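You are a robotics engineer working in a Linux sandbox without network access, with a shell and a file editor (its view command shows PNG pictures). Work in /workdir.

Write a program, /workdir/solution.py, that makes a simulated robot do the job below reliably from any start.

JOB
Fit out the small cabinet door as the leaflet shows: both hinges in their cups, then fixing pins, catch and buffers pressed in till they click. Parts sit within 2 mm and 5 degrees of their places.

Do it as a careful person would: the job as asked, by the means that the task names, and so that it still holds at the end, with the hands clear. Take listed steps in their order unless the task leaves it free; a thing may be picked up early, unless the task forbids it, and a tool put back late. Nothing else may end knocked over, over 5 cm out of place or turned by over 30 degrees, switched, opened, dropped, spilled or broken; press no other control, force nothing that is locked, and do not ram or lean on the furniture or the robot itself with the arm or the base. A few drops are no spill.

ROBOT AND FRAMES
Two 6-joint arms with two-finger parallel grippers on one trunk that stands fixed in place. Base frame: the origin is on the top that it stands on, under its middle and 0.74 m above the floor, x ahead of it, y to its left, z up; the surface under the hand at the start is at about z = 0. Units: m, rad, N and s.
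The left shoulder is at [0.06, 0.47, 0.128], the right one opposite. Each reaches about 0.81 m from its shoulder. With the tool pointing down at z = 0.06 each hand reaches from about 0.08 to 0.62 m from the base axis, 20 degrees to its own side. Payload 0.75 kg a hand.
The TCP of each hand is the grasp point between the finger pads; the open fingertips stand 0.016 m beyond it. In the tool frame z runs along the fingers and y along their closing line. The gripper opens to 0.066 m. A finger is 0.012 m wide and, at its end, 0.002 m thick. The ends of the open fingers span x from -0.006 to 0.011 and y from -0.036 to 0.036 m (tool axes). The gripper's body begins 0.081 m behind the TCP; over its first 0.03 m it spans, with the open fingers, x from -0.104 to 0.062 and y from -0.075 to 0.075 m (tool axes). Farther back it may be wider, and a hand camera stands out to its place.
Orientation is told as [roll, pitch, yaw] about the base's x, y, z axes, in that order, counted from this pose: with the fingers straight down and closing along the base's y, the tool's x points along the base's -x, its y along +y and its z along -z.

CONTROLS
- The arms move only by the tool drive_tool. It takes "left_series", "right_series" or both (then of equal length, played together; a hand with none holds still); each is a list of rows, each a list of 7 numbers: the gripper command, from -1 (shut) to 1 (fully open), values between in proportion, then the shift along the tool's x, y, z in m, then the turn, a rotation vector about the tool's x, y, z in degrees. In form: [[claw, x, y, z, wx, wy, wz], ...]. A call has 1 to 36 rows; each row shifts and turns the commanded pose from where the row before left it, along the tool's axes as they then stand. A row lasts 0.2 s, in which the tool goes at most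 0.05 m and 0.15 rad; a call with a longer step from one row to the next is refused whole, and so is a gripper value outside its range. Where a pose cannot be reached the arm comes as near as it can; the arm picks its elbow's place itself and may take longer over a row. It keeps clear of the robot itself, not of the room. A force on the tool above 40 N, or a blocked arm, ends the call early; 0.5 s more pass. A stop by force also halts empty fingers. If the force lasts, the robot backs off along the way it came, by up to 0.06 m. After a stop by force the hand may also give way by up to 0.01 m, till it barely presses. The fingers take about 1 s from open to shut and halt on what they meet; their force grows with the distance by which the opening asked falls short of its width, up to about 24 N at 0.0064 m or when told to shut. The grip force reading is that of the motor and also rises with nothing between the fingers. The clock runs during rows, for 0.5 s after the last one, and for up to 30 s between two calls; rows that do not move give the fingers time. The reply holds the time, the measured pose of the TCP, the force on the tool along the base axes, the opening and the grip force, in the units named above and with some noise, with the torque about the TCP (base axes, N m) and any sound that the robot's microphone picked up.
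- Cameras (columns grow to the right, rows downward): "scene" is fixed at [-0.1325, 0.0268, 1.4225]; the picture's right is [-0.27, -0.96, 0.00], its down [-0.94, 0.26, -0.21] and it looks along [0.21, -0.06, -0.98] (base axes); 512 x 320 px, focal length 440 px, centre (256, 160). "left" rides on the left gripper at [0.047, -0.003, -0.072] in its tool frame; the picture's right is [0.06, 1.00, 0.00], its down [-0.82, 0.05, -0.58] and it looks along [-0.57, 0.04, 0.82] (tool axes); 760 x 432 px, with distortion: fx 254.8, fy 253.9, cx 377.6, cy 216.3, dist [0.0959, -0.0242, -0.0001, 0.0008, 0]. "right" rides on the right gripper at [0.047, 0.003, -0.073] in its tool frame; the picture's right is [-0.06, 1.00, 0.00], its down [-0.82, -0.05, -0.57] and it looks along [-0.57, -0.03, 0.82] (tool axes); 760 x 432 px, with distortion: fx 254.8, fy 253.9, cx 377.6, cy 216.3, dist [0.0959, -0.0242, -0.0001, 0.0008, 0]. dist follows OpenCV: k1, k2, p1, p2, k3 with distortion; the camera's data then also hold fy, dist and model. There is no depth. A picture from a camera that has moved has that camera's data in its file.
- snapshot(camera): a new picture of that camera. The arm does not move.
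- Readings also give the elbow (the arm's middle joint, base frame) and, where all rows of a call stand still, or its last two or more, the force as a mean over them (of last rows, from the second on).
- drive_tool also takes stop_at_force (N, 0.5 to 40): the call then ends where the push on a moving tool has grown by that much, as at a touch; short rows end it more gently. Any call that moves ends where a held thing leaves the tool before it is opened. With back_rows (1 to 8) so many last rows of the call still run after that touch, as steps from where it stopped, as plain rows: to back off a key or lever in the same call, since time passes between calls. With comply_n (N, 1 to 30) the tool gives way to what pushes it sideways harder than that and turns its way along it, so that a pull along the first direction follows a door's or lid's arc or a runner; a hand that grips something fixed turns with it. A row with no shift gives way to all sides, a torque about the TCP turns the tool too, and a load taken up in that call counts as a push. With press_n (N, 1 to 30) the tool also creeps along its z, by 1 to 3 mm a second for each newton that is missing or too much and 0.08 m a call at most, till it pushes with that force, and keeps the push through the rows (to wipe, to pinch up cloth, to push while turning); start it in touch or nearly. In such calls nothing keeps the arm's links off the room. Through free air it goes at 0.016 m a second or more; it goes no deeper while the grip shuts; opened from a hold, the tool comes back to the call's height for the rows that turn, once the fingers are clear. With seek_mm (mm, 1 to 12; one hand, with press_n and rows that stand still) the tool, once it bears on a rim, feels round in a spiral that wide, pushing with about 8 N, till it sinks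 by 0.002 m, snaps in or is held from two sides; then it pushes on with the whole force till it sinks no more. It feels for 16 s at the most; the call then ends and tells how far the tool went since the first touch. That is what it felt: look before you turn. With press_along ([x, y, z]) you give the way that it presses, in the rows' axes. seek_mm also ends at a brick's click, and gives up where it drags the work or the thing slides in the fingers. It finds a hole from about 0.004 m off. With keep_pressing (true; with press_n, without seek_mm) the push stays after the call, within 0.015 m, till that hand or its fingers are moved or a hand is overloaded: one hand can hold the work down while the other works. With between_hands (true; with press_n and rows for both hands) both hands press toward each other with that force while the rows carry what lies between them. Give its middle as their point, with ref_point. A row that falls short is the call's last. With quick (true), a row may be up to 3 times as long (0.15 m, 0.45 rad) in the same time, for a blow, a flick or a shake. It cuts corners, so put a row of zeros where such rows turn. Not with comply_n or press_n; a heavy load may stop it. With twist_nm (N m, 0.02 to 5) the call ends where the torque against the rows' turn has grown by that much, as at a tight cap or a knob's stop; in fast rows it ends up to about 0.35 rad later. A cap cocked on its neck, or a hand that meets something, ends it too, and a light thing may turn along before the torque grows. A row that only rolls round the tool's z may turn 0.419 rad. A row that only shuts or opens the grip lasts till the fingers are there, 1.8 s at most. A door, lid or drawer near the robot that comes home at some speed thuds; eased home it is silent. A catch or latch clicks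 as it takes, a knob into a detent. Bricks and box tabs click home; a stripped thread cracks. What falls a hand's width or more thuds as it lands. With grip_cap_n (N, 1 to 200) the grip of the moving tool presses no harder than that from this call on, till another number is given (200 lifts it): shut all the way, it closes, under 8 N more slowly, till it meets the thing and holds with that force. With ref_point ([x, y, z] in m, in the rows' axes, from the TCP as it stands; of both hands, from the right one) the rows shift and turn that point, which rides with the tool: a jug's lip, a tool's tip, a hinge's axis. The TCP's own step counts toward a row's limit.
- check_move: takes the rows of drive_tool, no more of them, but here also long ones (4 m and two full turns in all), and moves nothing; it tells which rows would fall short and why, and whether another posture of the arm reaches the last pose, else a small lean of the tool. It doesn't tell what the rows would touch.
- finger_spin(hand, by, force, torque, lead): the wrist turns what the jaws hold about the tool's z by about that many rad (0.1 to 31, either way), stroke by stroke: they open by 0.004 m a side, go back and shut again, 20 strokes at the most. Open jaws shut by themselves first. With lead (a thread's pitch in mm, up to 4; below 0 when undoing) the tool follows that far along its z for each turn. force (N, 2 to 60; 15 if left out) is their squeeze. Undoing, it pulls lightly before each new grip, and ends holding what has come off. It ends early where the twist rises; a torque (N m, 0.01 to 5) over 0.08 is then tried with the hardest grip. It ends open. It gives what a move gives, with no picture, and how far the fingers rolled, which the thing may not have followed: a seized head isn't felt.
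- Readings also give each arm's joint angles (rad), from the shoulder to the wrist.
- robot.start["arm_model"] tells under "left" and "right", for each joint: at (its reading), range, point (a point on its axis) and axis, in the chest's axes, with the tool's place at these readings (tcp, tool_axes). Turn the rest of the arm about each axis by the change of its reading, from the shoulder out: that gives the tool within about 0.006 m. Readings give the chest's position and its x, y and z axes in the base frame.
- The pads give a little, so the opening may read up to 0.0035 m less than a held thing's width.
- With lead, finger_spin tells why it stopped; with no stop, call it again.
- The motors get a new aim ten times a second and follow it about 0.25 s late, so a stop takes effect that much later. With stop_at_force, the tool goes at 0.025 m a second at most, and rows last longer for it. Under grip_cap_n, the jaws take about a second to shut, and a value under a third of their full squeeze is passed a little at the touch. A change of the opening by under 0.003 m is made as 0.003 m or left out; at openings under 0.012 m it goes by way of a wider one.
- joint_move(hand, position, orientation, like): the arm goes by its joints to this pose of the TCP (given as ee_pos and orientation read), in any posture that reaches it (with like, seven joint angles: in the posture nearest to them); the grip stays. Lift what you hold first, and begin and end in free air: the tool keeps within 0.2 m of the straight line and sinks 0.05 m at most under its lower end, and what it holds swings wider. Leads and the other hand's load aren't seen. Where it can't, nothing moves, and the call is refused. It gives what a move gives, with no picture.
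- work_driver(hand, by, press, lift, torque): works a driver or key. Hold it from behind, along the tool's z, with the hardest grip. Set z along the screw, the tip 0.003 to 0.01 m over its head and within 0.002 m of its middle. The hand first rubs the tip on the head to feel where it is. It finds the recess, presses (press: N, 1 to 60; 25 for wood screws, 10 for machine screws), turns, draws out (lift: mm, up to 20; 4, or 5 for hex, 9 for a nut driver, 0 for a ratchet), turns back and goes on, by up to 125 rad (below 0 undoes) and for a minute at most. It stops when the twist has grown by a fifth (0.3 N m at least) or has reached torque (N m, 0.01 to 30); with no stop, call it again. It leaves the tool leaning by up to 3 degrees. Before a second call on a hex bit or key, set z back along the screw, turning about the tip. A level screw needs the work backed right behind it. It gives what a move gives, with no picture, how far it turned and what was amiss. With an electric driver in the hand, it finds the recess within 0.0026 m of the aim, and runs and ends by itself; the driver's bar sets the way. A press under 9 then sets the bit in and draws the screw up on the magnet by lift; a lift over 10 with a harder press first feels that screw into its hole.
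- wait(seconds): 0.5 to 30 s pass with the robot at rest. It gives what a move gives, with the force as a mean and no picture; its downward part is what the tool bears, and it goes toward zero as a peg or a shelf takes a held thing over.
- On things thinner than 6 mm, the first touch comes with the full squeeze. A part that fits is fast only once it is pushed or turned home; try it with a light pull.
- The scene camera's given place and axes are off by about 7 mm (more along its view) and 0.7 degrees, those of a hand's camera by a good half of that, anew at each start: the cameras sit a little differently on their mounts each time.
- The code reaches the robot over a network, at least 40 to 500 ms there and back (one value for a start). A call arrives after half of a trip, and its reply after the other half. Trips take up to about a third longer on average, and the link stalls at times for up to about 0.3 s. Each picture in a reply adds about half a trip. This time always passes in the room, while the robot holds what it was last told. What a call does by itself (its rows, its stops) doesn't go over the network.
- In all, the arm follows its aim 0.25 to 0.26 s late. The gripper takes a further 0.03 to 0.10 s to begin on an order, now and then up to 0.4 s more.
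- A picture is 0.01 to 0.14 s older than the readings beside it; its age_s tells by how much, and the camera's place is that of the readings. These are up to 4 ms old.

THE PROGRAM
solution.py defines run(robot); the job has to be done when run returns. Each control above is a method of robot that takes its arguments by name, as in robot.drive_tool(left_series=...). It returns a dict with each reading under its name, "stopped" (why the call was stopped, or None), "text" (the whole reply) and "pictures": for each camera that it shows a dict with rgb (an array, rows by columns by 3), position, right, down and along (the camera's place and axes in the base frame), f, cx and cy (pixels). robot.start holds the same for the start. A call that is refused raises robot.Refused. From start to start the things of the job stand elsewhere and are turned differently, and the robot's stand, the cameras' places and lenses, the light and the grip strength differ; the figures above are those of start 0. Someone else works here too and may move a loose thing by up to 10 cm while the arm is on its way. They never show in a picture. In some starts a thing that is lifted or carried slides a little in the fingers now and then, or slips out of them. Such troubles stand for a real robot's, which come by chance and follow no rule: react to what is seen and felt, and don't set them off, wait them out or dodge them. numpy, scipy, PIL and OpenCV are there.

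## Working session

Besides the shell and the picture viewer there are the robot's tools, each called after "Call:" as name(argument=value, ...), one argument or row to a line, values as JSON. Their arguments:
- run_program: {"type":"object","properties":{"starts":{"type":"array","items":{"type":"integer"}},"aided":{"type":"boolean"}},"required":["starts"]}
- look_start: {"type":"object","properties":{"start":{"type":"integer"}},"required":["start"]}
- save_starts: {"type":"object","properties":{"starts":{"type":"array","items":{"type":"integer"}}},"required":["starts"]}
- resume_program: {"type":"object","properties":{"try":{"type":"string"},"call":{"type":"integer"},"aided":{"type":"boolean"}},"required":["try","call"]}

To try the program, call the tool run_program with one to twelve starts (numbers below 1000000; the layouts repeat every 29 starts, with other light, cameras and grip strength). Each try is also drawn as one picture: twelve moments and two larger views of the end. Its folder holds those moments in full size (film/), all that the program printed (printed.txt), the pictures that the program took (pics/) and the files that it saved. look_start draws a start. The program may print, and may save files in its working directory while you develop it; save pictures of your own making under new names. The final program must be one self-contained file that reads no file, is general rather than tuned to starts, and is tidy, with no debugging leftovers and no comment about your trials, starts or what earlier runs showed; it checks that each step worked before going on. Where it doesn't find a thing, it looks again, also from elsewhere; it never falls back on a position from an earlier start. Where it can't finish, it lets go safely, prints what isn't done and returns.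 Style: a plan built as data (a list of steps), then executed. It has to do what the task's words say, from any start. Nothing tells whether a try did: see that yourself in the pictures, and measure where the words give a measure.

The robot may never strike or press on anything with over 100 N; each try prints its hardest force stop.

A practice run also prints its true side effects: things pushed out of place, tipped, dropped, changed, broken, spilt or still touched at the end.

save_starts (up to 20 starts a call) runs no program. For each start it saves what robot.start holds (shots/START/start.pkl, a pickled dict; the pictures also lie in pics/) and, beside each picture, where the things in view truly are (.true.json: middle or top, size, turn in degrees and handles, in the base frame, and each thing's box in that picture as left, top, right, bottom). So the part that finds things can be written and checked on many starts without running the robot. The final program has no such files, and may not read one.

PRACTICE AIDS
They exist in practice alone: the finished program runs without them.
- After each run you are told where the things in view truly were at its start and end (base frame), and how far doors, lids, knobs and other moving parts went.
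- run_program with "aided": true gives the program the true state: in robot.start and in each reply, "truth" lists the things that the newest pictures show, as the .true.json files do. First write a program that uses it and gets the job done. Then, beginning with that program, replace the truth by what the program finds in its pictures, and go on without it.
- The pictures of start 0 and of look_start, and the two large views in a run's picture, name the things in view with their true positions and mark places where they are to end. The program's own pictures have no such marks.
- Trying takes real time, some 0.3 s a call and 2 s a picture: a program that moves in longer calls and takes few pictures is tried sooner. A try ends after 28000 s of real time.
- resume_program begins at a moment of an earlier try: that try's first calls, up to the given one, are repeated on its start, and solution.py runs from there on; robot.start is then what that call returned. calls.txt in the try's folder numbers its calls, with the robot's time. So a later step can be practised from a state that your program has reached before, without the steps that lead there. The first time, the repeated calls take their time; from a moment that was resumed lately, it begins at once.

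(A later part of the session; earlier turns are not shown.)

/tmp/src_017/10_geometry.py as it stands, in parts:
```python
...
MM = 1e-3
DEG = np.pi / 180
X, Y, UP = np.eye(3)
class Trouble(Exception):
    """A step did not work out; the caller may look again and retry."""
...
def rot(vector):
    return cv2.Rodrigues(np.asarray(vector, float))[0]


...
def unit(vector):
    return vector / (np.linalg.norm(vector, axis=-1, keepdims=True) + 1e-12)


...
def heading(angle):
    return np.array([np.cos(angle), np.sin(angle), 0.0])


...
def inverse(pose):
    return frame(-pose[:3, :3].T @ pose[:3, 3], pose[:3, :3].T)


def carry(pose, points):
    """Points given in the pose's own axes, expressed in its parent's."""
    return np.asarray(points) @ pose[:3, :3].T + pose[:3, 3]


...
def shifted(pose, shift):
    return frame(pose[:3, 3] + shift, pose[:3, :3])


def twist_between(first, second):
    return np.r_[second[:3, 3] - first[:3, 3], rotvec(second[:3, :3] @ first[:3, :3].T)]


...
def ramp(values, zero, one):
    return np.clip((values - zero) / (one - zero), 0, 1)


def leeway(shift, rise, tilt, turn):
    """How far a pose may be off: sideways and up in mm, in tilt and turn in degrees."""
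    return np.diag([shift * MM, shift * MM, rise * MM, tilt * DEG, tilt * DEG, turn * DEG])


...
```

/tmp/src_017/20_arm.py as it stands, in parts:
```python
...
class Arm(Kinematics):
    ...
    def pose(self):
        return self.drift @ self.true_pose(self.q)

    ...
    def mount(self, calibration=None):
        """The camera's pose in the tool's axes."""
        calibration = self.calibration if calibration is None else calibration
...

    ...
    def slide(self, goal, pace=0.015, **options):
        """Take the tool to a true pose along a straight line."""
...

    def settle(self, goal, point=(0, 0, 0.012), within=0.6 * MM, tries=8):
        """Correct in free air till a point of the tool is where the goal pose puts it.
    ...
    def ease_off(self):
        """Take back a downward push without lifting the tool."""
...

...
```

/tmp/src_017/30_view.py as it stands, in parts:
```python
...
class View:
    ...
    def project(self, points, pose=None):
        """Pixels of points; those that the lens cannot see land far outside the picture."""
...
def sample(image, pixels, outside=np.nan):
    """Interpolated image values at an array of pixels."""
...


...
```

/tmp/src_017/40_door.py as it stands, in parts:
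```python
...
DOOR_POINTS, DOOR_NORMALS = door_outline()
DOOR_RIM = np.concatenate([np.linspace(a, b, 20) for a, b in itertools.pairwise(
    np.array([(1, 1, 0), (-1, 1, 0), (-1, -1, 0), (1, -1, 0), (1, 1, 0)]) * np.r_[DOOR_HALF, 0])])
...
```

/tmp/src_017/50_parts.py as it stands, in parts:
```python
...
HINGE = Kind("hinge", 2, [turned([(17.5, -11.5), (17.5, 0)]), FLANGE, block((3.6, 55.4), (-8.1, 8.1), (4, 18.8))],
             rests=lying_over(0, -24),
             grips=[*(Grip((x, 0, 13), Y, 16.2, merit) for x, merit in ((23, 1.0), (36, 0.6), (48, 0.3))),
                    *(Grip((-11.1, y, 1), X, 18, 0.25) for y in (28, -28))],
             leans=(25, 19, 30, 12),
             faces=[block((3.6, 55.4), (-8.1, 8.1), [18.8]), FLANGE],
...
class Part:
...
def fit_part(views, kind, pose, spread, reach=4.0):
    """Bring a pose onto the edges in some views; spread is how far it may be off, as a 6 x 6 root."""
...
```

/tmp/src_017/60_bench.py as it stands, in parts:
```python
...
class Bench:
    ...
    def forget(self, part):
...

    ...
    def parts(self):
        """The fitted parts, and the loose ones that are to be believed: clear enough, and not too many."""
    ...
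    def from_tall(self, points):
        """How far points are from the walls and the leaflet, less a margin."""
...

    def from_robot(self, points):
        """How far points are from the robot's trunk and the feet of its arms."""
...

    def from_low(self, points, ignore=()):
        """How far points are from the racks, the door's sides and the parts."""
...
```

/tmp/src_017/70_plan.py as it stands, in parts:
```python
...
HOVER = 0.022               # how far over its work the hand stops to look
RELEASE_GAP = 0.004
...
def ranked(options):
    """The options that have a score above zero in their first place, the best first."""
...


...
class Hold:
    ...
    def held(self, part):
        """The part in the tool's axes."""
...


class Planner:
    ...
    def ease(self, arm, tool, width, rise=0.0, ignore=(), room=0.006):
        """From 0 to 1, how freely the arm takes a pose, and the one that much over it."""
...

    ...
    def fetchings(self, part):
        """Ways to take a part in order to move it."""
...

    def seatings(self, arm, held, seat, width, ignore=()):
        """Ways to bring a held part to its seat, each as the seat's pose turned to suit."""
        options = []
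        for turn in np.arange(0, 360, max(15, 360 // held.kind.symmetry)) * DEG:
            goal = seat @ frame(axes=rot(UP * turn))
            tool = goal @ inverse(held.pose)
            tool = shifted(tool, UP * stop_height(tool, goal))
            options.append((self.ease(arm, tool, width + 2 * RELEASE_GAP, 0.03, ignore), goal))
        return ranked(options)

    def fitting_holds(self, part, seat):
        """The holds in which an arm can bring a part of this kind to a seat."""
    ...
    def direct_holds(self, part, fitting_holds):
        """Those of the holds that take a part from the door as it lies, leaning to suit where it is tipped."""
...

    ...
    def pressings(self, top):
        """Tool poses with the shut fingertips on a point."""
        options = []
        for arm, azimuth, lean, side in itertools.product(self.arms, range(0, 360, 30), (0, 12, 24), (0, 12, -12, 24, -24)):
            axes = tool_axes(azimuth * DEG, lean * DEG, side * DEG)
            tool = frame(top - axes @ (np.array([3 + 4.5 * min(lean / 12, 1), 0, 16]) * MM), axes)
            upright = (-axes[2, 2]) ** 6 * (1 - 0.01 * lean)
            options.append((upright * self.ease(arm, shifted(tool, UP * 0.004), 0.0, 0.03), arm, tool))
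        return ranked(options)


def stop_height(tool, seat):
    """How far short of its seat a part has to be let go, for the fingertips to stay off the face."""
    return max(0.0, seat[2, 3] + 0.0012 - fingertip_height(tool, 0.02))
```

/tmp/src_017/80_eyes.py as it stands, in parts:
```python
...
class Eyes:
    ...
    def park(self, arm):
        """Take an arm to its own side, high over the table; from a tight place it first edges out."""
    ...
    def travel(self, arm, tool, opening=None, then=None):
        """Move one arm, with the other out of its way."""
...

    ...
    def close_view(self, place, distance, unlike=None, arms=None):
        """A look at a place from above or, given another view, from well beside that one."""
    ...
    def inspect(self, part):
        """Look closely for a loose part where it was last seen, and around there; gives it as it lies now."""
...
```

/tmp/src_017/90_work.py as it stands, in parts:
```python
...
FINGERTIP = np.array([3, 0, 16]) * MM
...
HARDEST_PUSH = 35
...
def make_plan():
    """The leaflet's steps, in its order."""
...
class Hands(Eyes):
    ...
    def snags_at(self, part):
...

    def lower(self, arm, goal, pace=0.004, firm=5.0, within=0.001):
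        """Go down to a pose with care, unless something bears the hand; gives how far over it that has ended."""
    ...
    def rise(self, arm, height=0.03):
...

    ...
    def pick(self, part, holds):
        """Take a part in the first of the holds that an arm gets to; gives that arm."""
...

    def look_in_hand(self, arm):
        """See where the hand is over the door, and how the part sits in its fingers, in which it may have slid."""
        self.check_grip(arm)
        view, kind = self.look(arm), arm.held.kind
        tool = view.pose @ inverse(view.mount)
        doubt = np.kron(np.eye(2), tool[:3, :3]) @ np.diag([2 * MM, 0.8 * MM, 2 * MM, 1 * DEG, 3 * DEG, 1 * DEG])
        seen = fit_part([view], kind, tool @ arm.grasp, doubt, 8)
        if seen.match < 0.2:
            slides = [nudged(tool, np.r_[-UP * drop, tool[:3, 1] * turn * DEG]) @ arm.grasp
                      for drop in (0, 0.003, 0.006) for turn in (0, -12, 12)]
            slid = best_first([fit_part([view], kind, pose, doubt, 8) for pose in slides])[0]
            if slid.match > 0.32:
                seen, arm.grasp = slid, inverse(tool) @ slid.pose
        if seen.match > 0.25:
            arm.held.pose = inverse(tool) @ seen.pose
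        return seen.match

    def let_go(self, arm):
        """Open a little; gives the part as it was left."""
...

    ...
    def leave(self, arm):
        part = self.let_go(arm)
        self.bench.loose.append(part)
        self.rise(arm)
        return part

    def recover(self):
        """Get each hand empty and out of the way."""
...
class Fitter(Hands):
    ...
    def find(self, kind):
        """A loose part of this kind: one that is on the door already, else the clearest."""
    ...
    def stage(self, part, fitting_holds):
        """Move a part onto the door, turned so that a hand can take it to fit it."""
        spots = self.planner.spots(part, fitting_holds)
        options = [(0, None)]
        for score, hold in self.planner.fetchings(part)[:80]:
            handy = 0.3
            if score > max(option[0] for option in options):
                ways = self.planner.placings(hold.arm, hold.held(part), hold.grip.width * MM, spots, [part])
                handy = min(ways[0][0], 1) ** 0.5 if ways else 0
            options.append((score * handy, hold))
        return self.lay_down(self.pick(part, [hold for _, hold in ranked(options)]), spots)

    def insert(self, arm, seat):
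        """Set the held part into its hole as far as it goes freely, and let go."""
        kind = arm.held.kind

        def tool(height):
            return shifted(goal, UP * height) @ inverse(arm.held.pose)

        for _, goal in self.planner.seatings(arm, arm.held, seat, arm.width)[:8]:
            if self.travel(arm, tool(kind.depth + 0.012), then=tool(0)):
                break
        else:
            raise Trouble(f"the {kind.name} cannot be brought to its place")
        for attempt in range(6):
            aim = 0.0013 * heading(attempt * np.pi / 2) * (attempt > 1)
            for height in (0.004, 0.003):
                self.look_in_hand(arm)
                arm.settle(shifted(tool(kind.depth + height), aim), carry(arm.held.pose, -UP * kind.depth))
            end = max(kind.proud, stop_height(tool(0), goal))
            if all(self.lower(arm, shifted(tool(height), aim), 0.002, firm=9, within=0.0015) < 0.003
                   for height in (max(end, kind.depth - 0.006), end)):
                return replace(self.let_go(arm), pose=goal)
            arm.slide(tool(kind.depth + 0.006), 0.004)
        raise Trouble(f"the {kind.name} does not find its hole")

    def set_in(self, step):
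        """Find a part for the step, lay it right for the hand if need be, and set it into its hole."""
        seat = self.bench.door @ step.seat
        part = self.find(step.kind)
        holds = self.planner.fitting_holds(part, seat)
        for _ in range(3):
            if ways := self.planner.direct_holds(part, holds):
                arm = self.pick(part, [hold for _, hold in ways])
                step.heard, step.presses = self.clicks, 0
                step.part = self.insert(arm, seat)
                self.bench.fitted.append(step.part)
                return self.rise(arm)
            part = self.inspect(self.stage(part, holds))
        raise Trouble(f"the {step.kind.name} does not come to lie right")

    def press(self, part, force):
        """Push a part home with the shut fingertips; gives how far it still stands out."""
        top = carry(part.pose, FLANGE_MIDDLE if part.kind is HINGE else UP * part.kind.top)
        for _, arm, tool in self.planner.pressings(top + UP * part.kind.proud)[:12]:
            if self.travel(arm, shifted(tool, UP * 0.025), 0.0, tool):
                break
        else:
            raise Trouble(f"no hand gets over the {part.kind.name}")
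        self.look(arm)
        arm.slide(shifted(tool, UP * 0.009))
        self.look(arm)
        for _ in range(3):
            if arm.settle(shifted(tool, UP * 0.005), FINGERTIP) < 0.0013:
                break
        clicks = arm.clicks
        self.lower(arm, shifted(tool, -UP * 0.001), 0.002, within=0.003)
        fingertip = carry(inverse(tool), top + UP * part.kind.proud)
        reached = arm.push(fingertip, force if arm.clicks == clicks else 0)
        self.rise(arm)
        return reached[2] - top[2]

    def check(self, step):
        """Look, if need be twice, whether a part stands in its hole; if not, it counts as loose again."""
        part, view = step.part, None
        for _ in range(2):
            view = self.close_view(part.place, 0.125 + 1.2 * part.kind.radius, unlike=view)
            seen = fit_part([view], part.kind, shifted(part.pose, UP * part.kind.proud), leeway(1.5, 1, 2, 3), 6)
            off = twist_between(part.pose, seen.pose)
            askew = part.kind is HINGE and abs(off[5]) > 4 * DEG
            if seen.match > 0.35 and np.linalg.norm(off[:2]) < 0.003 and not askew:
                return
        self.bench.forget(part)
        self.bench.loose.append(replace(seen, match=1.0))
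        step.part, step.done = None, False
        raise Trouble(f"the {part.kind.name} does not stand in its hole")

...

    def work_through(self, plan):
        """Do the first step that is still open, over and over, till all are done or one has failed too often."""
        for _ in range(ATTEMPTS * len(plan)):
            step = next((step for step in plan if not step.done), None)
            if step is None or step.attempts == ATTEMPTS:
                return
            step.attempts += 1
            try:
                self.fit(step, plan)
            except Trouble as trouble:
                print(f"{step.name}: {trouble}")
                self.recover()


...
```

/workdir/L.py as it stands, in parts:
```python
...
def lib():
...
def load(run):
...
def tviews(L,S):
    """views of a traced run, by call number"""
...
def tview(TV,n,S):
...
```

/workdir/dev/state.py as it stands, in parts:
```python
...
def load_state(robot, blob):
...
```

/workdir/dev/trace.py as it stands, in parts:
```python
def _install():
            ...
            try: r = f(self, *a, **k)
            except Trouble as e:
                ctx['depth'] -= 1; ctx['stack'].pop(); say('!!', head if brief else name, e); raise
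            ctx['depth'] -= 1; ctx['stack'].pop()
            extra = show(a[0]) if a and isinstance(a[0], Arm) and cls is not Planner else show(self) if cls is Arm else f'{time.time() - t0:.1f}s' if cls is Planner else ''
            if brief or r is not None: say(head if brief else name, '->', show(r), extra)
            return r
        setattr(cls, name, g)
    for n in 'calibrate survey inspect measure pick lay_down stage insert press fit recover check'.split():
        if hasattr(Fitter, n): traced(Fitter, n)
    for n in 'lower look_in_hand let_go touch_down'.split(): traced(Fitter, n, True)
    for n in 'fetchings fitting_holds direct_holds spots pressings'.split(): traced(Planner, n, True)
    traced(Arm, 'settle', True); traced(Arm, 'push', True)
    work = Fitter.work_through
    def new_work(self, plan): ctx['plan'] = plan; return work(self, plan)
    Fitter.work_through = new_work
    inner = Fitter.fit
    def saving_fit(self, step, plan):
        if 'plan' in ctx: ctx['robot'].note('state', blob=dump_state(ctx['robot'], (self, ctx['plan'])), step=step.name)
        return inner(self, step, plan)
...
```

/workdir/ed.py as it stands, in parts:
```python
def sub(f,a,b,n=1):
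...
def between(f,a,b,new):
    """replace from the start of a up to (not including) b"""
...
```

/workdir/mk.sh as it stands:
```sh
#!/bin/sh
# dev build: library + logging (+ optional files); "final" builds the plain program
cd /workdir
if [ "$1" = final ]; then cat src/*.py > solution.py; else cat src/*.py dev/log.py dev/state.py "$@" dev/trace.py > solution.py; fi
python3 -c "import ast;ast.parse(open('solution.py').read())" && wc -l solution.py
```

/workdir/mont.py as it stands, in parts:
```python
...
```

View /workdir/v/m.png

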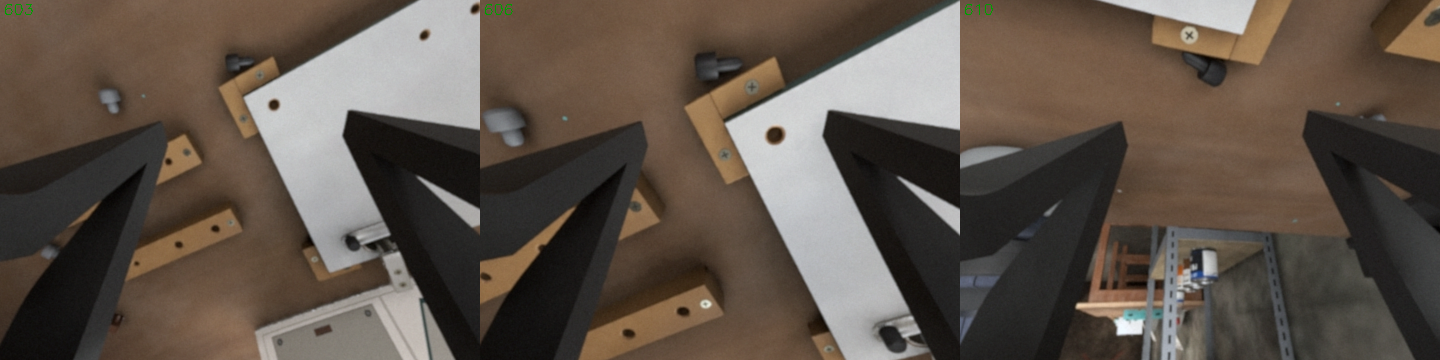

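```bash
cd /workdir && for r in 020_start40 020_start2906 016_start1 016_start14 016_start16; do echo == $r; grep -n "pick(hinge\|pick -> \|left the tool\|slipped" runs/$r/trace.txt | head -24 | grep -B2 "left the tool\|slipped" | cut -c1-200 | grep -v "^--\|!! fit\|!! stage"; done; grep -h "slip\|slid\|drop" runs/020_start40/*.txt | grep -v "!!" | head; ls runs/020_start40
```

```text
== 020_start40
42: 128    198    pick -> left[233.5 363.0 62.7] w15.2 F[0.8, 0.8, -2.9] 
69: 145    238   pick(hinge@[318.9 -24.4 33.2] m0.76 yaw-134 zx[0.0, -0.0, 1.0], <3:hold(left (23, 0, 13) w16.2 f1 l25 g6.5)>)
77: 158    260    drive 5 False left[316.0 -28.6 85.3] w0.0 F[-1.3, 0.7, -2.4] ['stopped in row 4 (left hand): the held thing left the tool; the commanded pose is now the measured one']
78: 158    260   !! pick the hinge slipped out of the fingers
98: 166    274   pick(hinge@[301.0 -44.1 31.5] m0.65 yaw-131 zx[-0.4, -0.06, 0.91], <2:hold(left (23, 0, 13) w16.2 f1 l6 g6.5)>)
107: 184    298   pick -> left[295.7 -53.3 80.5] w15.2 F[-3.7, 7.7, -2.0] 
109: 186    302    drive 27 False left[378.0 -0.9 72.3] w0.0 F[-1.6, 3.3, -0.8] ['stopped in row 14 (left hand): the held thing left the tool; the commanded pose is now the measured one']
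227: 284    440   pick(hinge@[344.6 -25.4 33.3] m0.77 yaw-46 zx[0.0, 0.0, 1.0], <4:hold(right (23, 0, 13) w16.2 f1 l25 g6.5)>)
236: 302    466   pick -> right[347.4 -30.6 80.2] w15.2 F[0.4, -1.2, -2.3] 
238: 304    468    drive 10 False right[416.7 -80.2 71.5] w0.0 F[0.4, 1.3, 0.7] ['stopped in row 7 (right hand): the held thing left the tool; the commanded pose is now the measured one']
== 020_start2906
125: 197    356    pick(hinge@[262.1 286.3 14.1] m0.70 yaw80 zx[-0.42, 0.05, 0.91], <17:hold(left (23, 0, 13) w16.2 f1 l0 g6.5)>)
133: 208    373    pick -> left[263.0 298.4 57.9] w15.1 F[-0.1, -0.1, -3.7] 
135: 210    376     drive 56 False left[272.0 278.5 65.8] w0.0 F[-0.5, 0.2, -0.7] ['stopped in row 4 (left hand): the held thing left the tool; the commanded pose is now the measured one']
177: 236    414    pick -> left[282.4 290.8 64.8] w15.4 F[1.2, -0.4, -3.9] 
204: 251    435   pick(hinge@[272.2 22.7 33.1] m0.66 yaw89 zx[-0.01, -0.0, 1.0], <5:hold(right (23, 0, 13) w16.2 f1 l25 g6.5)>)
213: 266    461    drive 5 False right[272.5 26.8 84.8] w0.0 F[0.0, 0.2, -2.2] ['stopped in row 4 (right hand): the held thing left the tool; the commanded pose is now the measured one']
214: 266    461   !! pick the hinge slipped out of the fingers
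== 016_start1
33: 118    200    pick(hinge@[178.1 230.2 14.9] m0.86 yaw90 zx[-0.01, -0.0, 1.0], <32:hold(left (23, 0, 13) w16.2 f1 l0 g6.5)>)
41: 130    220    pick -> left[175.7 239.8 63.9] w16.4 F[0.5, -0.3, -3.0] 
43: 132    225     drive 55 False left[203.8 171.9 79.2] w0.0 F[-0.5, -1.0, 0.9] ['stopped in row 16 (left hand): the held thing left the tool; the commanded pose is now the measured one']
== 016_start14
163: 219    356   pick(hinge@[342.7 -23.4 33.1] m0.75 yaw-0 zx[-0.0, 0.0, 1.0], <3:hold(right (23, 0, 13) w16.2 f1 l25 g6.5)>)
172: 233    378   pick -> right[347.2 -24.6 81.1] w11.9 F[-0.3, 0.5, -1.9] 
174: 235    380    drive 5 False right[350.5 -25.6 83.8] w0.0 F[0.5, 0.3, 0.1] ['stopped in row 1 (right hand): the held thing left the tool; the commanded pose is now the measured one']
== 016_start16
160: 228    364   pick(hinge@[267.9 21.8 33.1] m0.76 yaw90 zx[-0.01, 0.01, 1.0], <4:hold(right (23, 0, 13) w16.2 f1 l25 g6.5)>)
169: 244    389   pick -> right[267.9 25.6 78.9] w15.1 F[-0.4, 0.1, -3.9] 
171: 246    393    drive 19 False right[368.6 -51.0 79.2] w0.0 F[-1.2, -2.7, 0.2] ['stopped in row 16 (right hand): the held thing left the tool; the commanded pose is now the measured one']
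hinge 1: the hinge slipped out of the fingers
the hinge slipped out of the fingers
the hinge slipped out of the fingers
calls.txt
film
film.png
log.pkl
pics
printed.txt
solution.py
trace.txt
```

```bash
cd /workdir && cat > an35.py <<'E'
from L import *
import sys
S=lib(); res={}
for r in sorted(glob.glob('runs/020_*'))[:12]:
    L=load(r[5:]); TV=tviews(L,S); plan=S.make_plan()
    for n in list(TV):
        kw=TV[n][1]
        if kw['width']<0.06: continue
        v=None
        for st in plan:
            seat=kw['door']@st.seat; ray=seat[:3,3]-kw['pose'][:3,3]; d=np.linalg.norm(ray)
            if d>0.2 or ray[2]/d>-0.75: continue
            v=v or tview(TV,n,S); px=v.project(seat[:3,3])
            if not (120<px[0]<640 and 30<px[1]<300) or S.sample(v.free,px[None],0)[0]<1: continue
            fitted=[p for k,p in kw['fitted'] if k==st.kind.name and np.linalg.norm(p[:3,3]-seat[:3,3])<0.005]
            if st.through and not any(k=='hinge' and np.linalg.norm(p[:3,3]-seat[:3,3])<0.05 for k,p in kw['fitted']): continue
            f=S.fit_part([v],st.kind,fitted[0] if fitted else seat,S.leeway(1.5,1,2,3),6)
            res.setdefault((st.kind.name,bool(fitted)),[]).append(f.match*(np.linalg.norm(f.pose[:2,3]-seat[:2,3])<0.003))
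for k in sorted(res): print(k,len(res[k]),np.percentile(res[k],[0,2,10,50,90,98,100]))
E
python3 an35.py
```

```text
('buffer', False) 32 [0.   0.   0.   0.17 0.23 0.28 0.28]
('buffer', True) 2 [0.   0.   0.02 0.09 0.17 0.18 0.19]
('catch', False) 39 [0.   0.   0.   0.   0.04 0.05 0.05]
('catch', True) 15 [0.52 0.57 0.7  0.98 1.   1.   1.  ]
('hinge', False) 3 [0.14 0.14 0.15 0.15 0.17 0.17 0.17]
('hinge', True) 91 [0.17 0.35 0.6  0.77 0.88 0.9  0.9 ]
('pin', False) 133 [0.   0.06 0.17 0.33 0.51 0.54 0.58]
('pin', True) 46 [0.38 0.5  0.77 0.87 0.98 1.   1.  ]
```

```bash
cd /workdir && cp -r src /tmp/src_020 && cat > e1.py <<'E'
from ed import *
W='src/90_work.py'; P='src/70_plan.py'
sub(W,'''            if all(self.lower(arm, shifted(tool(height), aim), 0.002, firm=9, within=0.0015) < 0.003
                   for height in (max(end, kind.depth - 0.006), end)):''',
'''            if all(self.lower(arm, shifted(tool(height), aim), 0.002, firm=9, within=0.0015)
                   < min(0.003, 0.45 * (kind.depth - height)) for height in (max(end, kind.depth - 0.006), end)):''')
sub(P,'''        """Ways to bring a held part to its seat, each as the seat's pose turned to suit."""''',
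'''        """Ways to bring a held part to its seat, each as the seat's pose turned to suit.

        It counts for a way if much of the door is on the camera's side of the fingers.
        """''')
sub(P,'''            options.append((self.ease(arm, tool, width + 2 * RELEASE_GAP, 0.03, ignore), goal))
''','''            shown = np.mean(carry(inverse(tool) @ self.bench.door, DOOR_POINTS) @ rot(Y * 30 * DEG)[0] > 0.0)
            options.append((ramp(shown, -0.8, 0.3) * self.ease(arm, tool, width + 2 * RELEASE_GAP, 0.03, ignore), goal))
''')
E
cat > an36.py <<'E'
# how does the count of door edge points seen in insert views relate to a simple proxy?
from L import *
S=lib(); out=[]
for r in sorted(glob.glob('runs/020_*'))[:12]:
    L=load(r[5:]); TV=tviews(L,S)
    for n in TV:
        kw=TV[n][1]
        if not kw['tag'].startswith('insert') or kw['held'][0] not in('pin','buffer'): continue
        tool=kw['pose']@S.inverse(kw['mount']); P=S.carry(kw['door'],S.DOOR_POINTS); part=(tool@kw['held'][1])[:3,3]
        ahead=S.unit(tool[:3,0]*[1,1,0]); d=P-part
        out.append((kw['held'][0],int(np.sum((d@ahead>0.005)&(np.linalg.norm(d,axis=1)<0.12))),int(np.sum((d@ahead>0.005))),not np.allclose(kw['drift'],np.eye(4))))
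for k in('pin','buffer'):
  for ok in (False,True):
    a=np.array([o[1:3] for o in out if o[0]==k and o[3]==ok]); print(k,ok,len(a),np.percentile(a[:,0],[0,10,50,90,100]),np.percentile(a[:,1],[0,10,50,90,100]))
print(len(S.DOOR_POINTS))
E
python3 an36.py
```

```text
pin False 6 [70.  70.5 71.  71.5 72. ] [317. 317. 317. 318. 318.]
pin True 88 [ 34.   50.7  72.  100.  105. ] [ 34.   98.  167.5 322.  353. ]
buffer False 16 [14. 14. 16. 20. 42.] [ 14.  14.  16.  20. 286.]
buffer True 28 [15.  17.  41.  43.9 46. ] [ 15.  17. 257. 337. 341.]
412
```

```bash
cd /workdir && cat > an36.py <<'E'
from L import *
S=lib(); out=[]
for r in sorted(glob.glob('runs/020_*'))[:12]+sorted(glob.glob('runs/016_*')):
    L=load(r[5:]); TV=tviews(L,S)
    for n in TV:
        kw=TV[n][1]
        if not kw['tag'].startswith('insert') or kw['held'][0] not in('pin','buffer'): continue
        P=S.carry(kw['door'],S.DOOR_POINTS[:256]); x,y,z=S.carry(S.inverse(kw['pose']),P).T
        out.append((kw['held'][0],int(np.sum((abs(x)<1.4*z)&(y>-0.8*z)&(y<-0.2*z))),not np.allclose(kw['drift'],np.eye(4))))
for k in('pin','buffer'):
  for ok in (False,True):
    a=np.array([o[1] for o in out if o[0]==k and o[2]==ok]); print(k,ok,len(a),np.percentile(a,[0,10,25,50,90,100]))
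print(S.DOOR_POINTS[250:258])
E
python3 an36.py
```

```text
pin False 11 [16. 16. 17. 18. 22. 24.]
pin True 183 [17.  22.  37.  46.  60.8 79. ]
buffer False 33 [ 8.  10.  11.  11.  14.8 16. ]
buffer True 59 [ 5.  10.  17.  18.  45.4 51. ]
[[-0.1   0.14  0.  ]
 [-0.1   0.15  0.  ]
 [ 0.1   0.09  0.  ]
 [ 0.1   0.09  0.  ]
 [ 0.1   0.1   0.  ]
 [ 0.1   0.1   0.  ]
 [ 0.1   0.1   0.  ]
 [ 0.09  0.11  0.  ]]
```

```bash
cd /workdir && cat > e1.py <<'E'
from ed import *
W='src/90_work.py'; P='src/70_plan.py'
sub(W,'''            if all(self.lower(arm, shifted(tool(height), aim), 0.002, firm=9, within=0.0015) < 0.003
                   for height in (max(end, kind.depth - 0.006), end)):''',
'''            if all(self.lower(arm, shifted(tool(height), aim), 0.002, firm=9, within=0.0015)
                   < min(0.003, 0.45 * (kind.depth - height)) for height in (max(end, kind.depth - 0.006), end)):''')
sub(P,'''    def seatings(self, arm, held, seat, width, ignore=()):
''','''    def outlook(self, arm, tool):
        """From 0.5 to 1, how well the hand's camera sees the door's rim beyond the fingertips."""
        right, down, along = carry(inverse(tool @ arm.mount()) @ self.bench.door, DOOR_RIM).T
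        return ramp(np.sum((np.abs(right) < 1.4 * along) & (np.abs(down + 0.5 * along) < 0.3 * along)), -12, 12)

    def seatings(self, arm, held, seat, width, ignore=()):
''')
sub(P,'''            options.append((self.ease(arm, tool, width + 2 * RELEASE_GAP, 0.03, ignore), goal))
''','''            ease = self.ease(arm, tool, width + 2 * RELEASE_GAP, 0.03, ignore)
            options.append((ease * self.outlook(arm, shifted(tool, UP * held.kind.depth)), goal))
''')
sub(P,'''            options.append((upright * self.ease(arm, shifted(tool, UP * 0.004), 0.0, 0.03), arm, tool))
        return ranked(options)
''','''            options.append((upright * self.ease(arm, shifted(tool, UP * 0.004), 0.0, 0.03), arm, tool))
        return ranked(options)

    def draggings(self, part):
        """Tool poses with the fingertips astride a part's back."""
        grip = part.kind.grips[0]
        back = np.r_[carry(part.pose, np.array(grip.centre) * MM)[:2], carry(part.pose, part.kind.points)[:, 2].max()]
        return ranked((score * (tool[:3, 1] @ part.pose[:3, :3] @ grip.axis) ** 6, arm, tool)
                      for score, arm, tool in self.pressings(back))

    def way_out(self, part):
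        """The short shift that gives a part the most room; of equal ones, that toward the door's middle."""
        def room(shift):
            corners = carry(part.pose, part.kind.corners) + shift
            return min(self.bench.from_low(corners, [part]).min(), 0.3 * self.bench.from_tall(corners).min(),
                       0.3 * self.bench.from_robot(corners).min(), 0.02)

        inward = unit(self.bench.door[:3, 3] - part.place)
        return max((0.022 * heading(angle * DEG) for angle in range(0, 360, 15)),
                   key=lambda shift: room(shift / 3) + room(shift) + 0.1 * shift @ inward)
''')
sub(W,'''    def look_in_hand(self, arm):
''','''    def drag(self, part):
        """Draw a part that cannot be gripped into the open, with the fingertips on its back."""
        self.snags.append(part.place)
        for _, arm, tool in self.planner.draggings(part)[:20]:
            if self.travel(arm, shifted(tool, UP * HOVER), 0.005, tool):
                break
        else:
            raise Trouble(f"no hand gets at the {part.kind.name}")
        shift = self.planner.way_out(part)
        arm.settle(shifted(tool, UP * 0.004), FINGERTIP, tries=4)
        for depth in np.arange(0.001, 0.008, 0.0015):
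            if self.lower(arm, shifted(tool, -UP * depth), 0.002, firm=4) > 0.001 and arm.force[2] > 4:
                break
        arm.slide(shifted(arm.pose, shift), 0.003, stop_at_force=22)
        arm.ease_off()
        self.rise(arm)
        part.pose = shifted(part.pose, shift)
        return part

    def look_in_hand(self, arm):
''')
sub(W,'''        spots = self.planner.spots(part, fitting_holds)
        options = [(0, None)]
        for score, hold in self.planner.fetchings(part)[:80]:
''','''        fetchings = self.planner.fetchings(part)
        if not fetchings or self.snags_at(part) % 3 == 2:
            return self.drag(part)
        spots, options = self.planner.spots(part, fitting_holds), [(0, None)]
        for score, hold in fetchings[:80]:
''')
sub(W,'''        """Move a part onto the door, turned so that a hand can take it to fit it."""''',
'''        """Move a part onto the door, turned so that a hand can take it to fit it; from a tight place, into the open."""''')
between(W,'''    def set_in(self, step):''','''    def press(self, part, force):''','''    def set_in(self, step):
        """Find a part for the step, lay it right for the hand if need be, and set it into its hole."""
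        seat = self.bench.door @ step.seat
        step.heard, step.presses = self.clicks, 0
        for part in self.bench.loose:
            if part.kind is step.kind and np.linalg.norm(part.place - seat[:3, 3]) < 0.035:
                if self.seen_in_hole(Part(step.kind, seat))[0]:
                    self.bench.forget(part)
                    return Part(step.kind, seat)
        part = self.find(step.kind)
        holds = self.planner.fitting_holds(part, seat)
        for _ in range(4):
            if ways := self.planner.direct_holds(part, holds):
                return self.insert(self.pick(part, [hold for _, hold in ways]), seat)
            part = self.inspect(self.stage(part, holds))
        raise Trouble(f"the {step.kind.name} does not come to lie right")

''')
sub(W,'''                return replace(self.let_go(arm), pose=goal)
''','''                self.let_go(arm)
                self.rise(arm)
                return Part(kind, goal)
''')
between(W,'''    def check(self, step):''','''    def work_through(self, plan):''','''    def seen_in_hole(self, part):
        """Look from above, and if need be from aside too, whether a part stands in its hole; and how it is seen."""
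        kind, views = part.kind, []
        for needed in (0.65, 0.42):
            views.append(self.close_view(part.place, 0.125 + 1.2 * kind.radius, *views))
            seen = fit_part(views, kind, shifted(part.pose, UP * kind.proud / 2), leeway(1.5, 1 + kind.proud / MM / 2, 2, 3), 6)
            off = twist_between(part.pose, seen.pose)
            if seen.match > needed and np.linalg.norm(off[:2]) < 0.003 and (kind is not HINGE or abs(off[5]) < 4 * DEG):
                return True, seen
        return False, seen

    def check(self, step, felt=True):
        """Where a step's part is not both felt and seen in its hole, it counts as loose again."""
        stands, seen = self.seen_in_hole(step.part)
        if not (felt and stands):
            self.bench.forget(step.part)
            self.bench.loose.append(replace(seen, match=1.0))
            step.part, step.done = None, False
            raise Trouble(f"the {seen.kind.name} does not stand in its hole")

    def fit(self, step, plan):
        """Carry out one step, or what is left of it."""
        if step.part is None:
            if step.through and not any(other.done and other.through is step.through for other in plan):
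                self.check(step.through)
            step.part = self.set_in(step)
            self.bench.fitted.append(step.part)
        growth = 1 if step.kind is HINGE else 4
        left = self.press(step.part, min(step.force + growth * step.presses, HARDEST_PUSH))
        step.presses += 1
        if step.kind is HINGE or self.clicks == step.heard:
            self.check(step, felt=left > -0.005)
            if left > 0.003 or step.kind is not HINGE and (step.presses < 4 or left > 0.0015):
                raise Trouble(f"the {step.kind.name} has not gone home")
            if step.kind is not HINGE:
                print(f"{step.name}: it is as deep as it should be, but no click was heard")
        step.done = True

''')
E
python3 e1.py; cat ed.py resume.py; cat dev/state.py | head -40; grep -h "press ->" runs/016_*/trace.txt runs/020_*/trace.txt | awk '{print $NF}' | sort -g | awk '{a[NR]=$1} END{print a[1],a[2],a[3],a[int(NR/2)],a[NR-3],a[NR-2],a[NR-1],a[NR]}'; grep -B25 -A3 "has not gone home" runs/020_start47/trace.txt | cut -c1-170 | head -50
```

```text
def sub(f,a,b,n=1):
    f='/workdir/src/'+f if not f.startswith(('dev','/')) else f
    s=open(f).read(); assert s.count(a)>=1,(f,a); open(f,'w').write(s.replace(a,b) if n==0 else s.replace(a,b,n))
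def between(f,a,b,new):
    """replace from the start of a up to (not including) b"""
    f='/workdir/src/'+f if not f.startswith(('dev','/')) else f
    s=open(f).read(); i=s.index(a); j=s.index(b,i+1) if b else len(s); open(f,'w').write(s[:i]+new+s[j:])
"""resume.py run call [steps]: builds solution.py to go on from the checkpoint at that call"""
from L import *
import sys,base64
L=load(sys.argv[1]); c=[(o['n'],kw) for n,kw,o in L if n=='note:state']; print([(n,kw['step']) for n,kw in c])
kw=[kw for n,kw in c if n==int(sys.argv[2])][0]
open('dev/blob.py','w').write('\nimport base64\nLAST = %s\nBLOB = base64.b64decode(%r)\n'%(sys.argv[3] if len(sys.argv)>3 else 9,base64.b64encode(kw['blob']).decode()))
os.system('./mk.sh dev/blob.py dev/resume.py')


KINDS = [HINGE, CATCH, BUFFER, PIN]


def dump_state(robot, state):
    import io, pickle, zlib
    G = globals()
    class P(pickle.Pickler):
        def persistent_id(s, o):
            if o is robot: return ('robot', '')
            if isinstance(o, Kind): return ('kind', o.name)
            if isinstance(o, type) and G.get(o.__name__) is o and o.__module__ == Kind.__module__: return ('class', o.__name__)
    bench = state[0].bench; votes = bench.votes; bench.votes = votes.astype(np.float16)
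    replies = [a.reply for a in state[0].arms]
    for a in state[0].arms: a.reply = {'t': a.reply['t']}
    f = io.BytesIO(); P(f).dump(state); bench.votes = votes
    for a, r in zip(state[0].arms, replies): a.reply = r
    return zlib.compress(f.getvalue(), 1)


def load_state(robot, blob):
    import io, pickle, zlib
    G = globals()
    class U(pickle.Unpickler):
        def persistent_load(s, p):
            return robot if p[0] == 'robot' else {k.name: k for k in KINDS}[p[1]] if p[0] == 'kind' else G[p[1]]
    state = U(io.BytesIO(zlib.decompress(blob))).load()
    state[0].bench.votes = state[0].bench.votes.astype(float)
    return state
-0.0028 -0.0024 -0.0023 -0.0003 0.0014 0.0015 0.0015 0.0032
 348    666   press(pin@[398.0 138.7 19.2] m1.00 yaw-180 zx[0.0, 0.0, 1.0], 26)
 348    666    pressings([398.0 138.7 37.0]) -> <115:<3:1.0000 left[383.7 141.6 61.4] w19.8 F[-1.1, -0.3, -2.3]>> 1.1s
 352    680    moved left [399.5 141.3 78.0] az60 t0
 353    680    look left[398.4 139.5 75.1] w0.0 F[-3.9, 4.2, -0.9] drift [0.1 -0.5 -0.2]
 355    682    look left[401.1 139.9 64.2] w0.0 F[0.9, -1.2, 1.3] drift [0.2 -0.4 -0.2]
 358    687    settle([399.5 141.3 58.0] az60 t0, [3.0 0.0 16.0]) -> 0.0005 left[399.7 141.0 57.6] w0.0 F[0.2, -0.6, -0.4]
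 359    689    lower(left[399.7 141.0 57.6] w0.0 F[0.2, -0.6, -0.4], [399.5 141.3 52.0] az60 t0, 0.0020) -> 0.0022 left[401.1 140.8 54.2] w0.0 F[5.1, -3.7, -0.6]
 360    690     drive 3 True left[400.0 141.4 53.0] w0.0 F[3.8, -3.2, 0.0] []
 361    692     drive 3 True left[399.5 141.9 52.8] w0.0 F[2.2, -2.3, 0.0] []
 362    693     drive 3 True left[398.8 143.0 52.8] w0.0 F[-2.3, 2.8, -0.6] []
 363    695     drive 3 True left[399.5 142.4 52.1] w0.0 F[-3.6, 4.2, 2.8] []
 364    696     drive 3 True left[400.3 142.0 51.2] w0.0 F[-3.5, 3.8, 7.4] []
 365    697     drive 3 True left[400.9 141.6 50.4] w0.0 F[-3.7, 4.2, 11.2] []
 366    699     drive 3 True left[401.2 141.5 50.3] w0.0 F[-4.9, 3.8, 16.1] []
 367    700     drive 3 True left[401.4 141.3 50.2] w0.0 F[-2.7, 3.3, 19.4] []
 368    701     drive 3 True left[401.4 141.2 50.1] w0.0 F[-4.9, 4.2, 21.8] []
 369    703     drive 3 True left[401.5 141.1 49.9] w0.0 F[-4.6, 5.5, 24.4] []
 370    704     drive 3 True left[401.7 140.9 49.7] w0.0 F[-3.6, 4.9, 31.0] []
 371    706     drive 4 True left[401.1 141.4 50.0] w0.0 F[-1.8, 1.9, 2.2] []
 371    706    push([3.0 0.0 16.0], 26) -> [400.0 138.5 33.7] left[401.1 141.4 50.0] w0.0 F[-1.8, 1.9, 2.2]
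 372    707   press -> 0.0032 
 372    707   check(fixing pin 1)
 375    713    moved left [392.3 170.2 76.3] az96 t12
 376    713    look left[395.2 169.4 77.5] w66.0 F[4.2, -2.9, -0.6] drift [0.3 -0.3 -0.9]
 376    713    fit pin@[398.3 138.3 25.6] m1.00 yaw-179 zx[0.0, -0.0, 1.0] moved [0.4 -0.4 -0.1] [0.1, 0.1, 0.7]
 376    713  !! fit the pin has not gone home
 376    713  recover()
 378    719   moved left [300.0 400.0 230.0] az-10 t0
 378    719  fit(fixing pin 1, <9:hinge 1>)Traceback (most recent call last):
  File "/workdir/e1.py", line 3, in <module>
    sub(W,'''            if all(self.lower(arm, shifted(tool(height), aim), 0.002, firm=9, within=0.0015) < 0.003
    ~~~^^^^^^^^^^^^^^^^^^^^^^^^^^^^^^^^^^^^^^^^^^^^^^^^^^^^^^^^^^^^^^^^^^^^^^^^^^^^^^^^^^^^^^^^^^^^^^^^^^^^^^^^^^
                       for height in (max(end, kind.depth - 0.006), end)):''',
                       ^^^^^^^^^^^^^^^^^^^^^^^^^^^^^^^^^^^^^^^^^^^^^^^^^^^^^^^
    '''            if all(self.lower(arm, shifted(tool(height), aim), 0.002, firm=9, within=0.0015)
    ^^^^^^^^^^^^^^^^^^^^^^^^^^^^^^^^^^^^^^^^^^^^^^^^^^^^^^^^^^^^^^^^^^^^^^^^^^^^^^^^^^^^^^^^^^^^^^^
                       < min(0.003, 0.45 * (kind.depth - height)) for height in (max(end, kind.depth - 0.006), end)):''')
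                       ^^^^^^^^^^^^^^^^^^^^^^^^^^^^^^^^^^^^^^^^^^^^^^^^^^^^^^^^^^^^^^^^^^^^^^^^^^^^^^^^^^^^^^^^^^^^^^^^^^
  File "/workdir/ed.py", line 3, in sub
    s=open(f).read(); assert s.count(a)>=1,(f,a); open(f,'w').write(s.replace(a,b) if n==0 else s.replace(a,b,n))
      ~~~~^^^
FileNotFoundError: [Errno 2] No such file or directory: '/workdir/src/src/90_work.py'
```

```bash
cd /workdir && sed -i "s#W='src/90_work.py'; P='src/70_plan.py'#W='90_work.py'; P='70_plan.py'#" e1.py && python3 e1.py && python3 - <<'E'
from ed import *
W='90_work.py'
sub(W,'''        step.heard, step.presses = self.clicks, 0
        for part in self.bench.loose:''','''        for part in self.bench.loose:''')
sub(W,'''            step.part = self.set_in(step)
''','''            step.part, step.heard, step.presses = self.set_in(step), self.clicks, 0
''')
E
cat dev/resume.py; python3 resume.py 020_start2906 596 1
```

```text
def experiment(robot):
    f, plan = load_state(robot, BLOB)
    f.work_through(plan[:LAST])
    for arm in f.arms: f.park(arm)
    print("Not done:", ", ".join(step.name for step in plan if not step.done) or "nothing")
2111 solution.py
[(105, 'hinge 1'), (191, 'hinge 2'), (213, 'hinge 2'), (268, 'hinge 2'), (329, 'fixing pin 1'), (413, 'fixing pin 2'), (498, 'fixing pin 3'), (517, 'fixing pin 3'), (596, 'fixing pin 4'), (612, 'fixing pin 4'), (620, 'fixing pin 4'), (628, 'fixing pin 4'), (697, 'fixing pin 4'), (775, 'fixing pin 4'), (853, 'fixing pin 4'), (922, 'fixing pin 4'), (1001, 'fixing pin 4')]
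```

```bash
cd /workdir && python3 resume.py 020_start2906 596 6 >/dev/null && cat > dev/exp_drag.py <<'E'


def experiment(robot):
    f, plan = load_state(robot, BLOB)
    for step in plan[4:]:
        ok, seen = f.seen_in_hole(Part(step.kind, f.bench.door @ step.seat)); print('in hole?', step.name, step.done, ok, round(seen.match, 2))
    f.work_through(plan[:LAST])
    for part in [p for p in f.bench.parts() if p not in f.bench.fitted]:
        try:
            part = f.inspect(part); before = part.place
            part = f.drag(part); meant = part.place
            part = f.inspect(part); print('drag', part.kind.name, ((meant - before) * 1000).round(1), ((part.place - before) * 1000).round(1))
        except Trouble as t: print(t); f.recover()
    f.work_through(plan)
    for step in plan:
        ok, seen = f.seen_in_hole(Part(step.kind, f.bench.door @ step.seat)); print('in hole?', step.name, step.done, ok, round(seen.match, 2))
    for arm in f.arms: f.park(arm)
    print("Not done:", ", ".join(step.name for step in plan if not step.done) or "nothing")
E
sed -i "s/'calibrate survey inspect measure pick lay_down stage insert press fit recover check'/'calibrate survey inspect measure pick drag lay_down stage insert press fit recover check seen_in_hole'/; s/'fetchings fitting_holds direct_holds spots pressings'/'fetchings fitting_holds direct_holds spots pressings draggings way_out'/" dev/trace.py; ./mk.sh dev/blob.py dev/exp_drag.py
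```

```text
2122 solution.py
```

Call:
resume_program(
  try="020_start2906",
  call=596,
  aided=true,
)

```text
start 2906: the program ran to its end; ended at 1859 s after 497 calls; force stops 0; side effects: none; picture: runs/021_start2906/film.png
truly, at the start (base frame, m): pin-on hinge middle [0.26, 0.289, 0.013], turned -9.0 degrees; pin-on hinge middle [0.241, 0.453, 0.015], turned -144.0 degrees; fixing pin middle [0.068, -0.133, 0.006], turned 110.0 degrees; fixing pin middle [0.343, -0.292, 0.006], turned 11.0 degrees; fixing pin middle [0.112, -0.029, 0.006], turned -77.0 degrees; door buffer middle [0.128, -0.229, 0.008], turned -19.0 degrees; door buffer middle [0.232, -0.387, 0.008], turned 24.0 degrees; press-in catch middle [0.337, -0.403, 0.008], turned 39.0 degrees; cabinet door leaflet middle [0.539, -0.033, 0.133], turned -88.0 degrees; small cabinet door middle [0.28, 0.025, 0.009], turned -90.0 degrees; fittings box leaflet middle [0.508, 0.87, 0.133], turned -90.0 degrees
truly, at the end (base frame, m): pin-on hinge middle [0.381, -0.065, 0.021], turned -91.0 degrees; pin-on hinge middle [0.381, 0.116, 0.022], turned -90.0 degrees; fixing pin middle [0.352, -0.039, 0.019], turned -65.0 degrees; fixing pin middle [0.352, -0.091, 0.019], turned -103.0 degrees; fixing pin middle [0.352, 0.141, 0.019], turned 76.0 degrees; door buffer middle [0.192, 0.155, 0.019], turned 91.0 degrees; door buffer middle [0.192, -0.105, 0.019], turned -17.0 degrees; press-in catch middle [0.198, 0.025, 0.021], turned -89.0 degrees; small cabinet door middle [0.28, 0.025, 0.009], turned -90.0 degrees
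in hole? fixing pin 3 True True 1.0
in hole? fixing pin 4 False False 0.32
in hole? catch False False 0.05
in hole? buffer 1 False False 0.18
in hole? buffer 2 False False 0.26
drag buffer [ 15.6 -15.6   0. ] [ 1.7  0.7 -0. ]
drag catch [ 0. 22.  0.] [ 2.8 22.  -0.9]
drag buffer [11.  19.1  0. ] [ 2.7  9.3 -0.1]
in hole? hinge 1 True True 0.68
in hole? hinge 2 True True 0.68
in hole? fixing pin 1 True True 0.69
in hole? fixing pin 2 True True 0.88
in hole? fixing pin 3 True True 0.89
in hole? fixing pin 4 True True 0.73
in hole? catch True True 1.0
in hole? buffer 1 True True 0.87
in hole? buffer 2 True True 0.83
Not done: nothing
```

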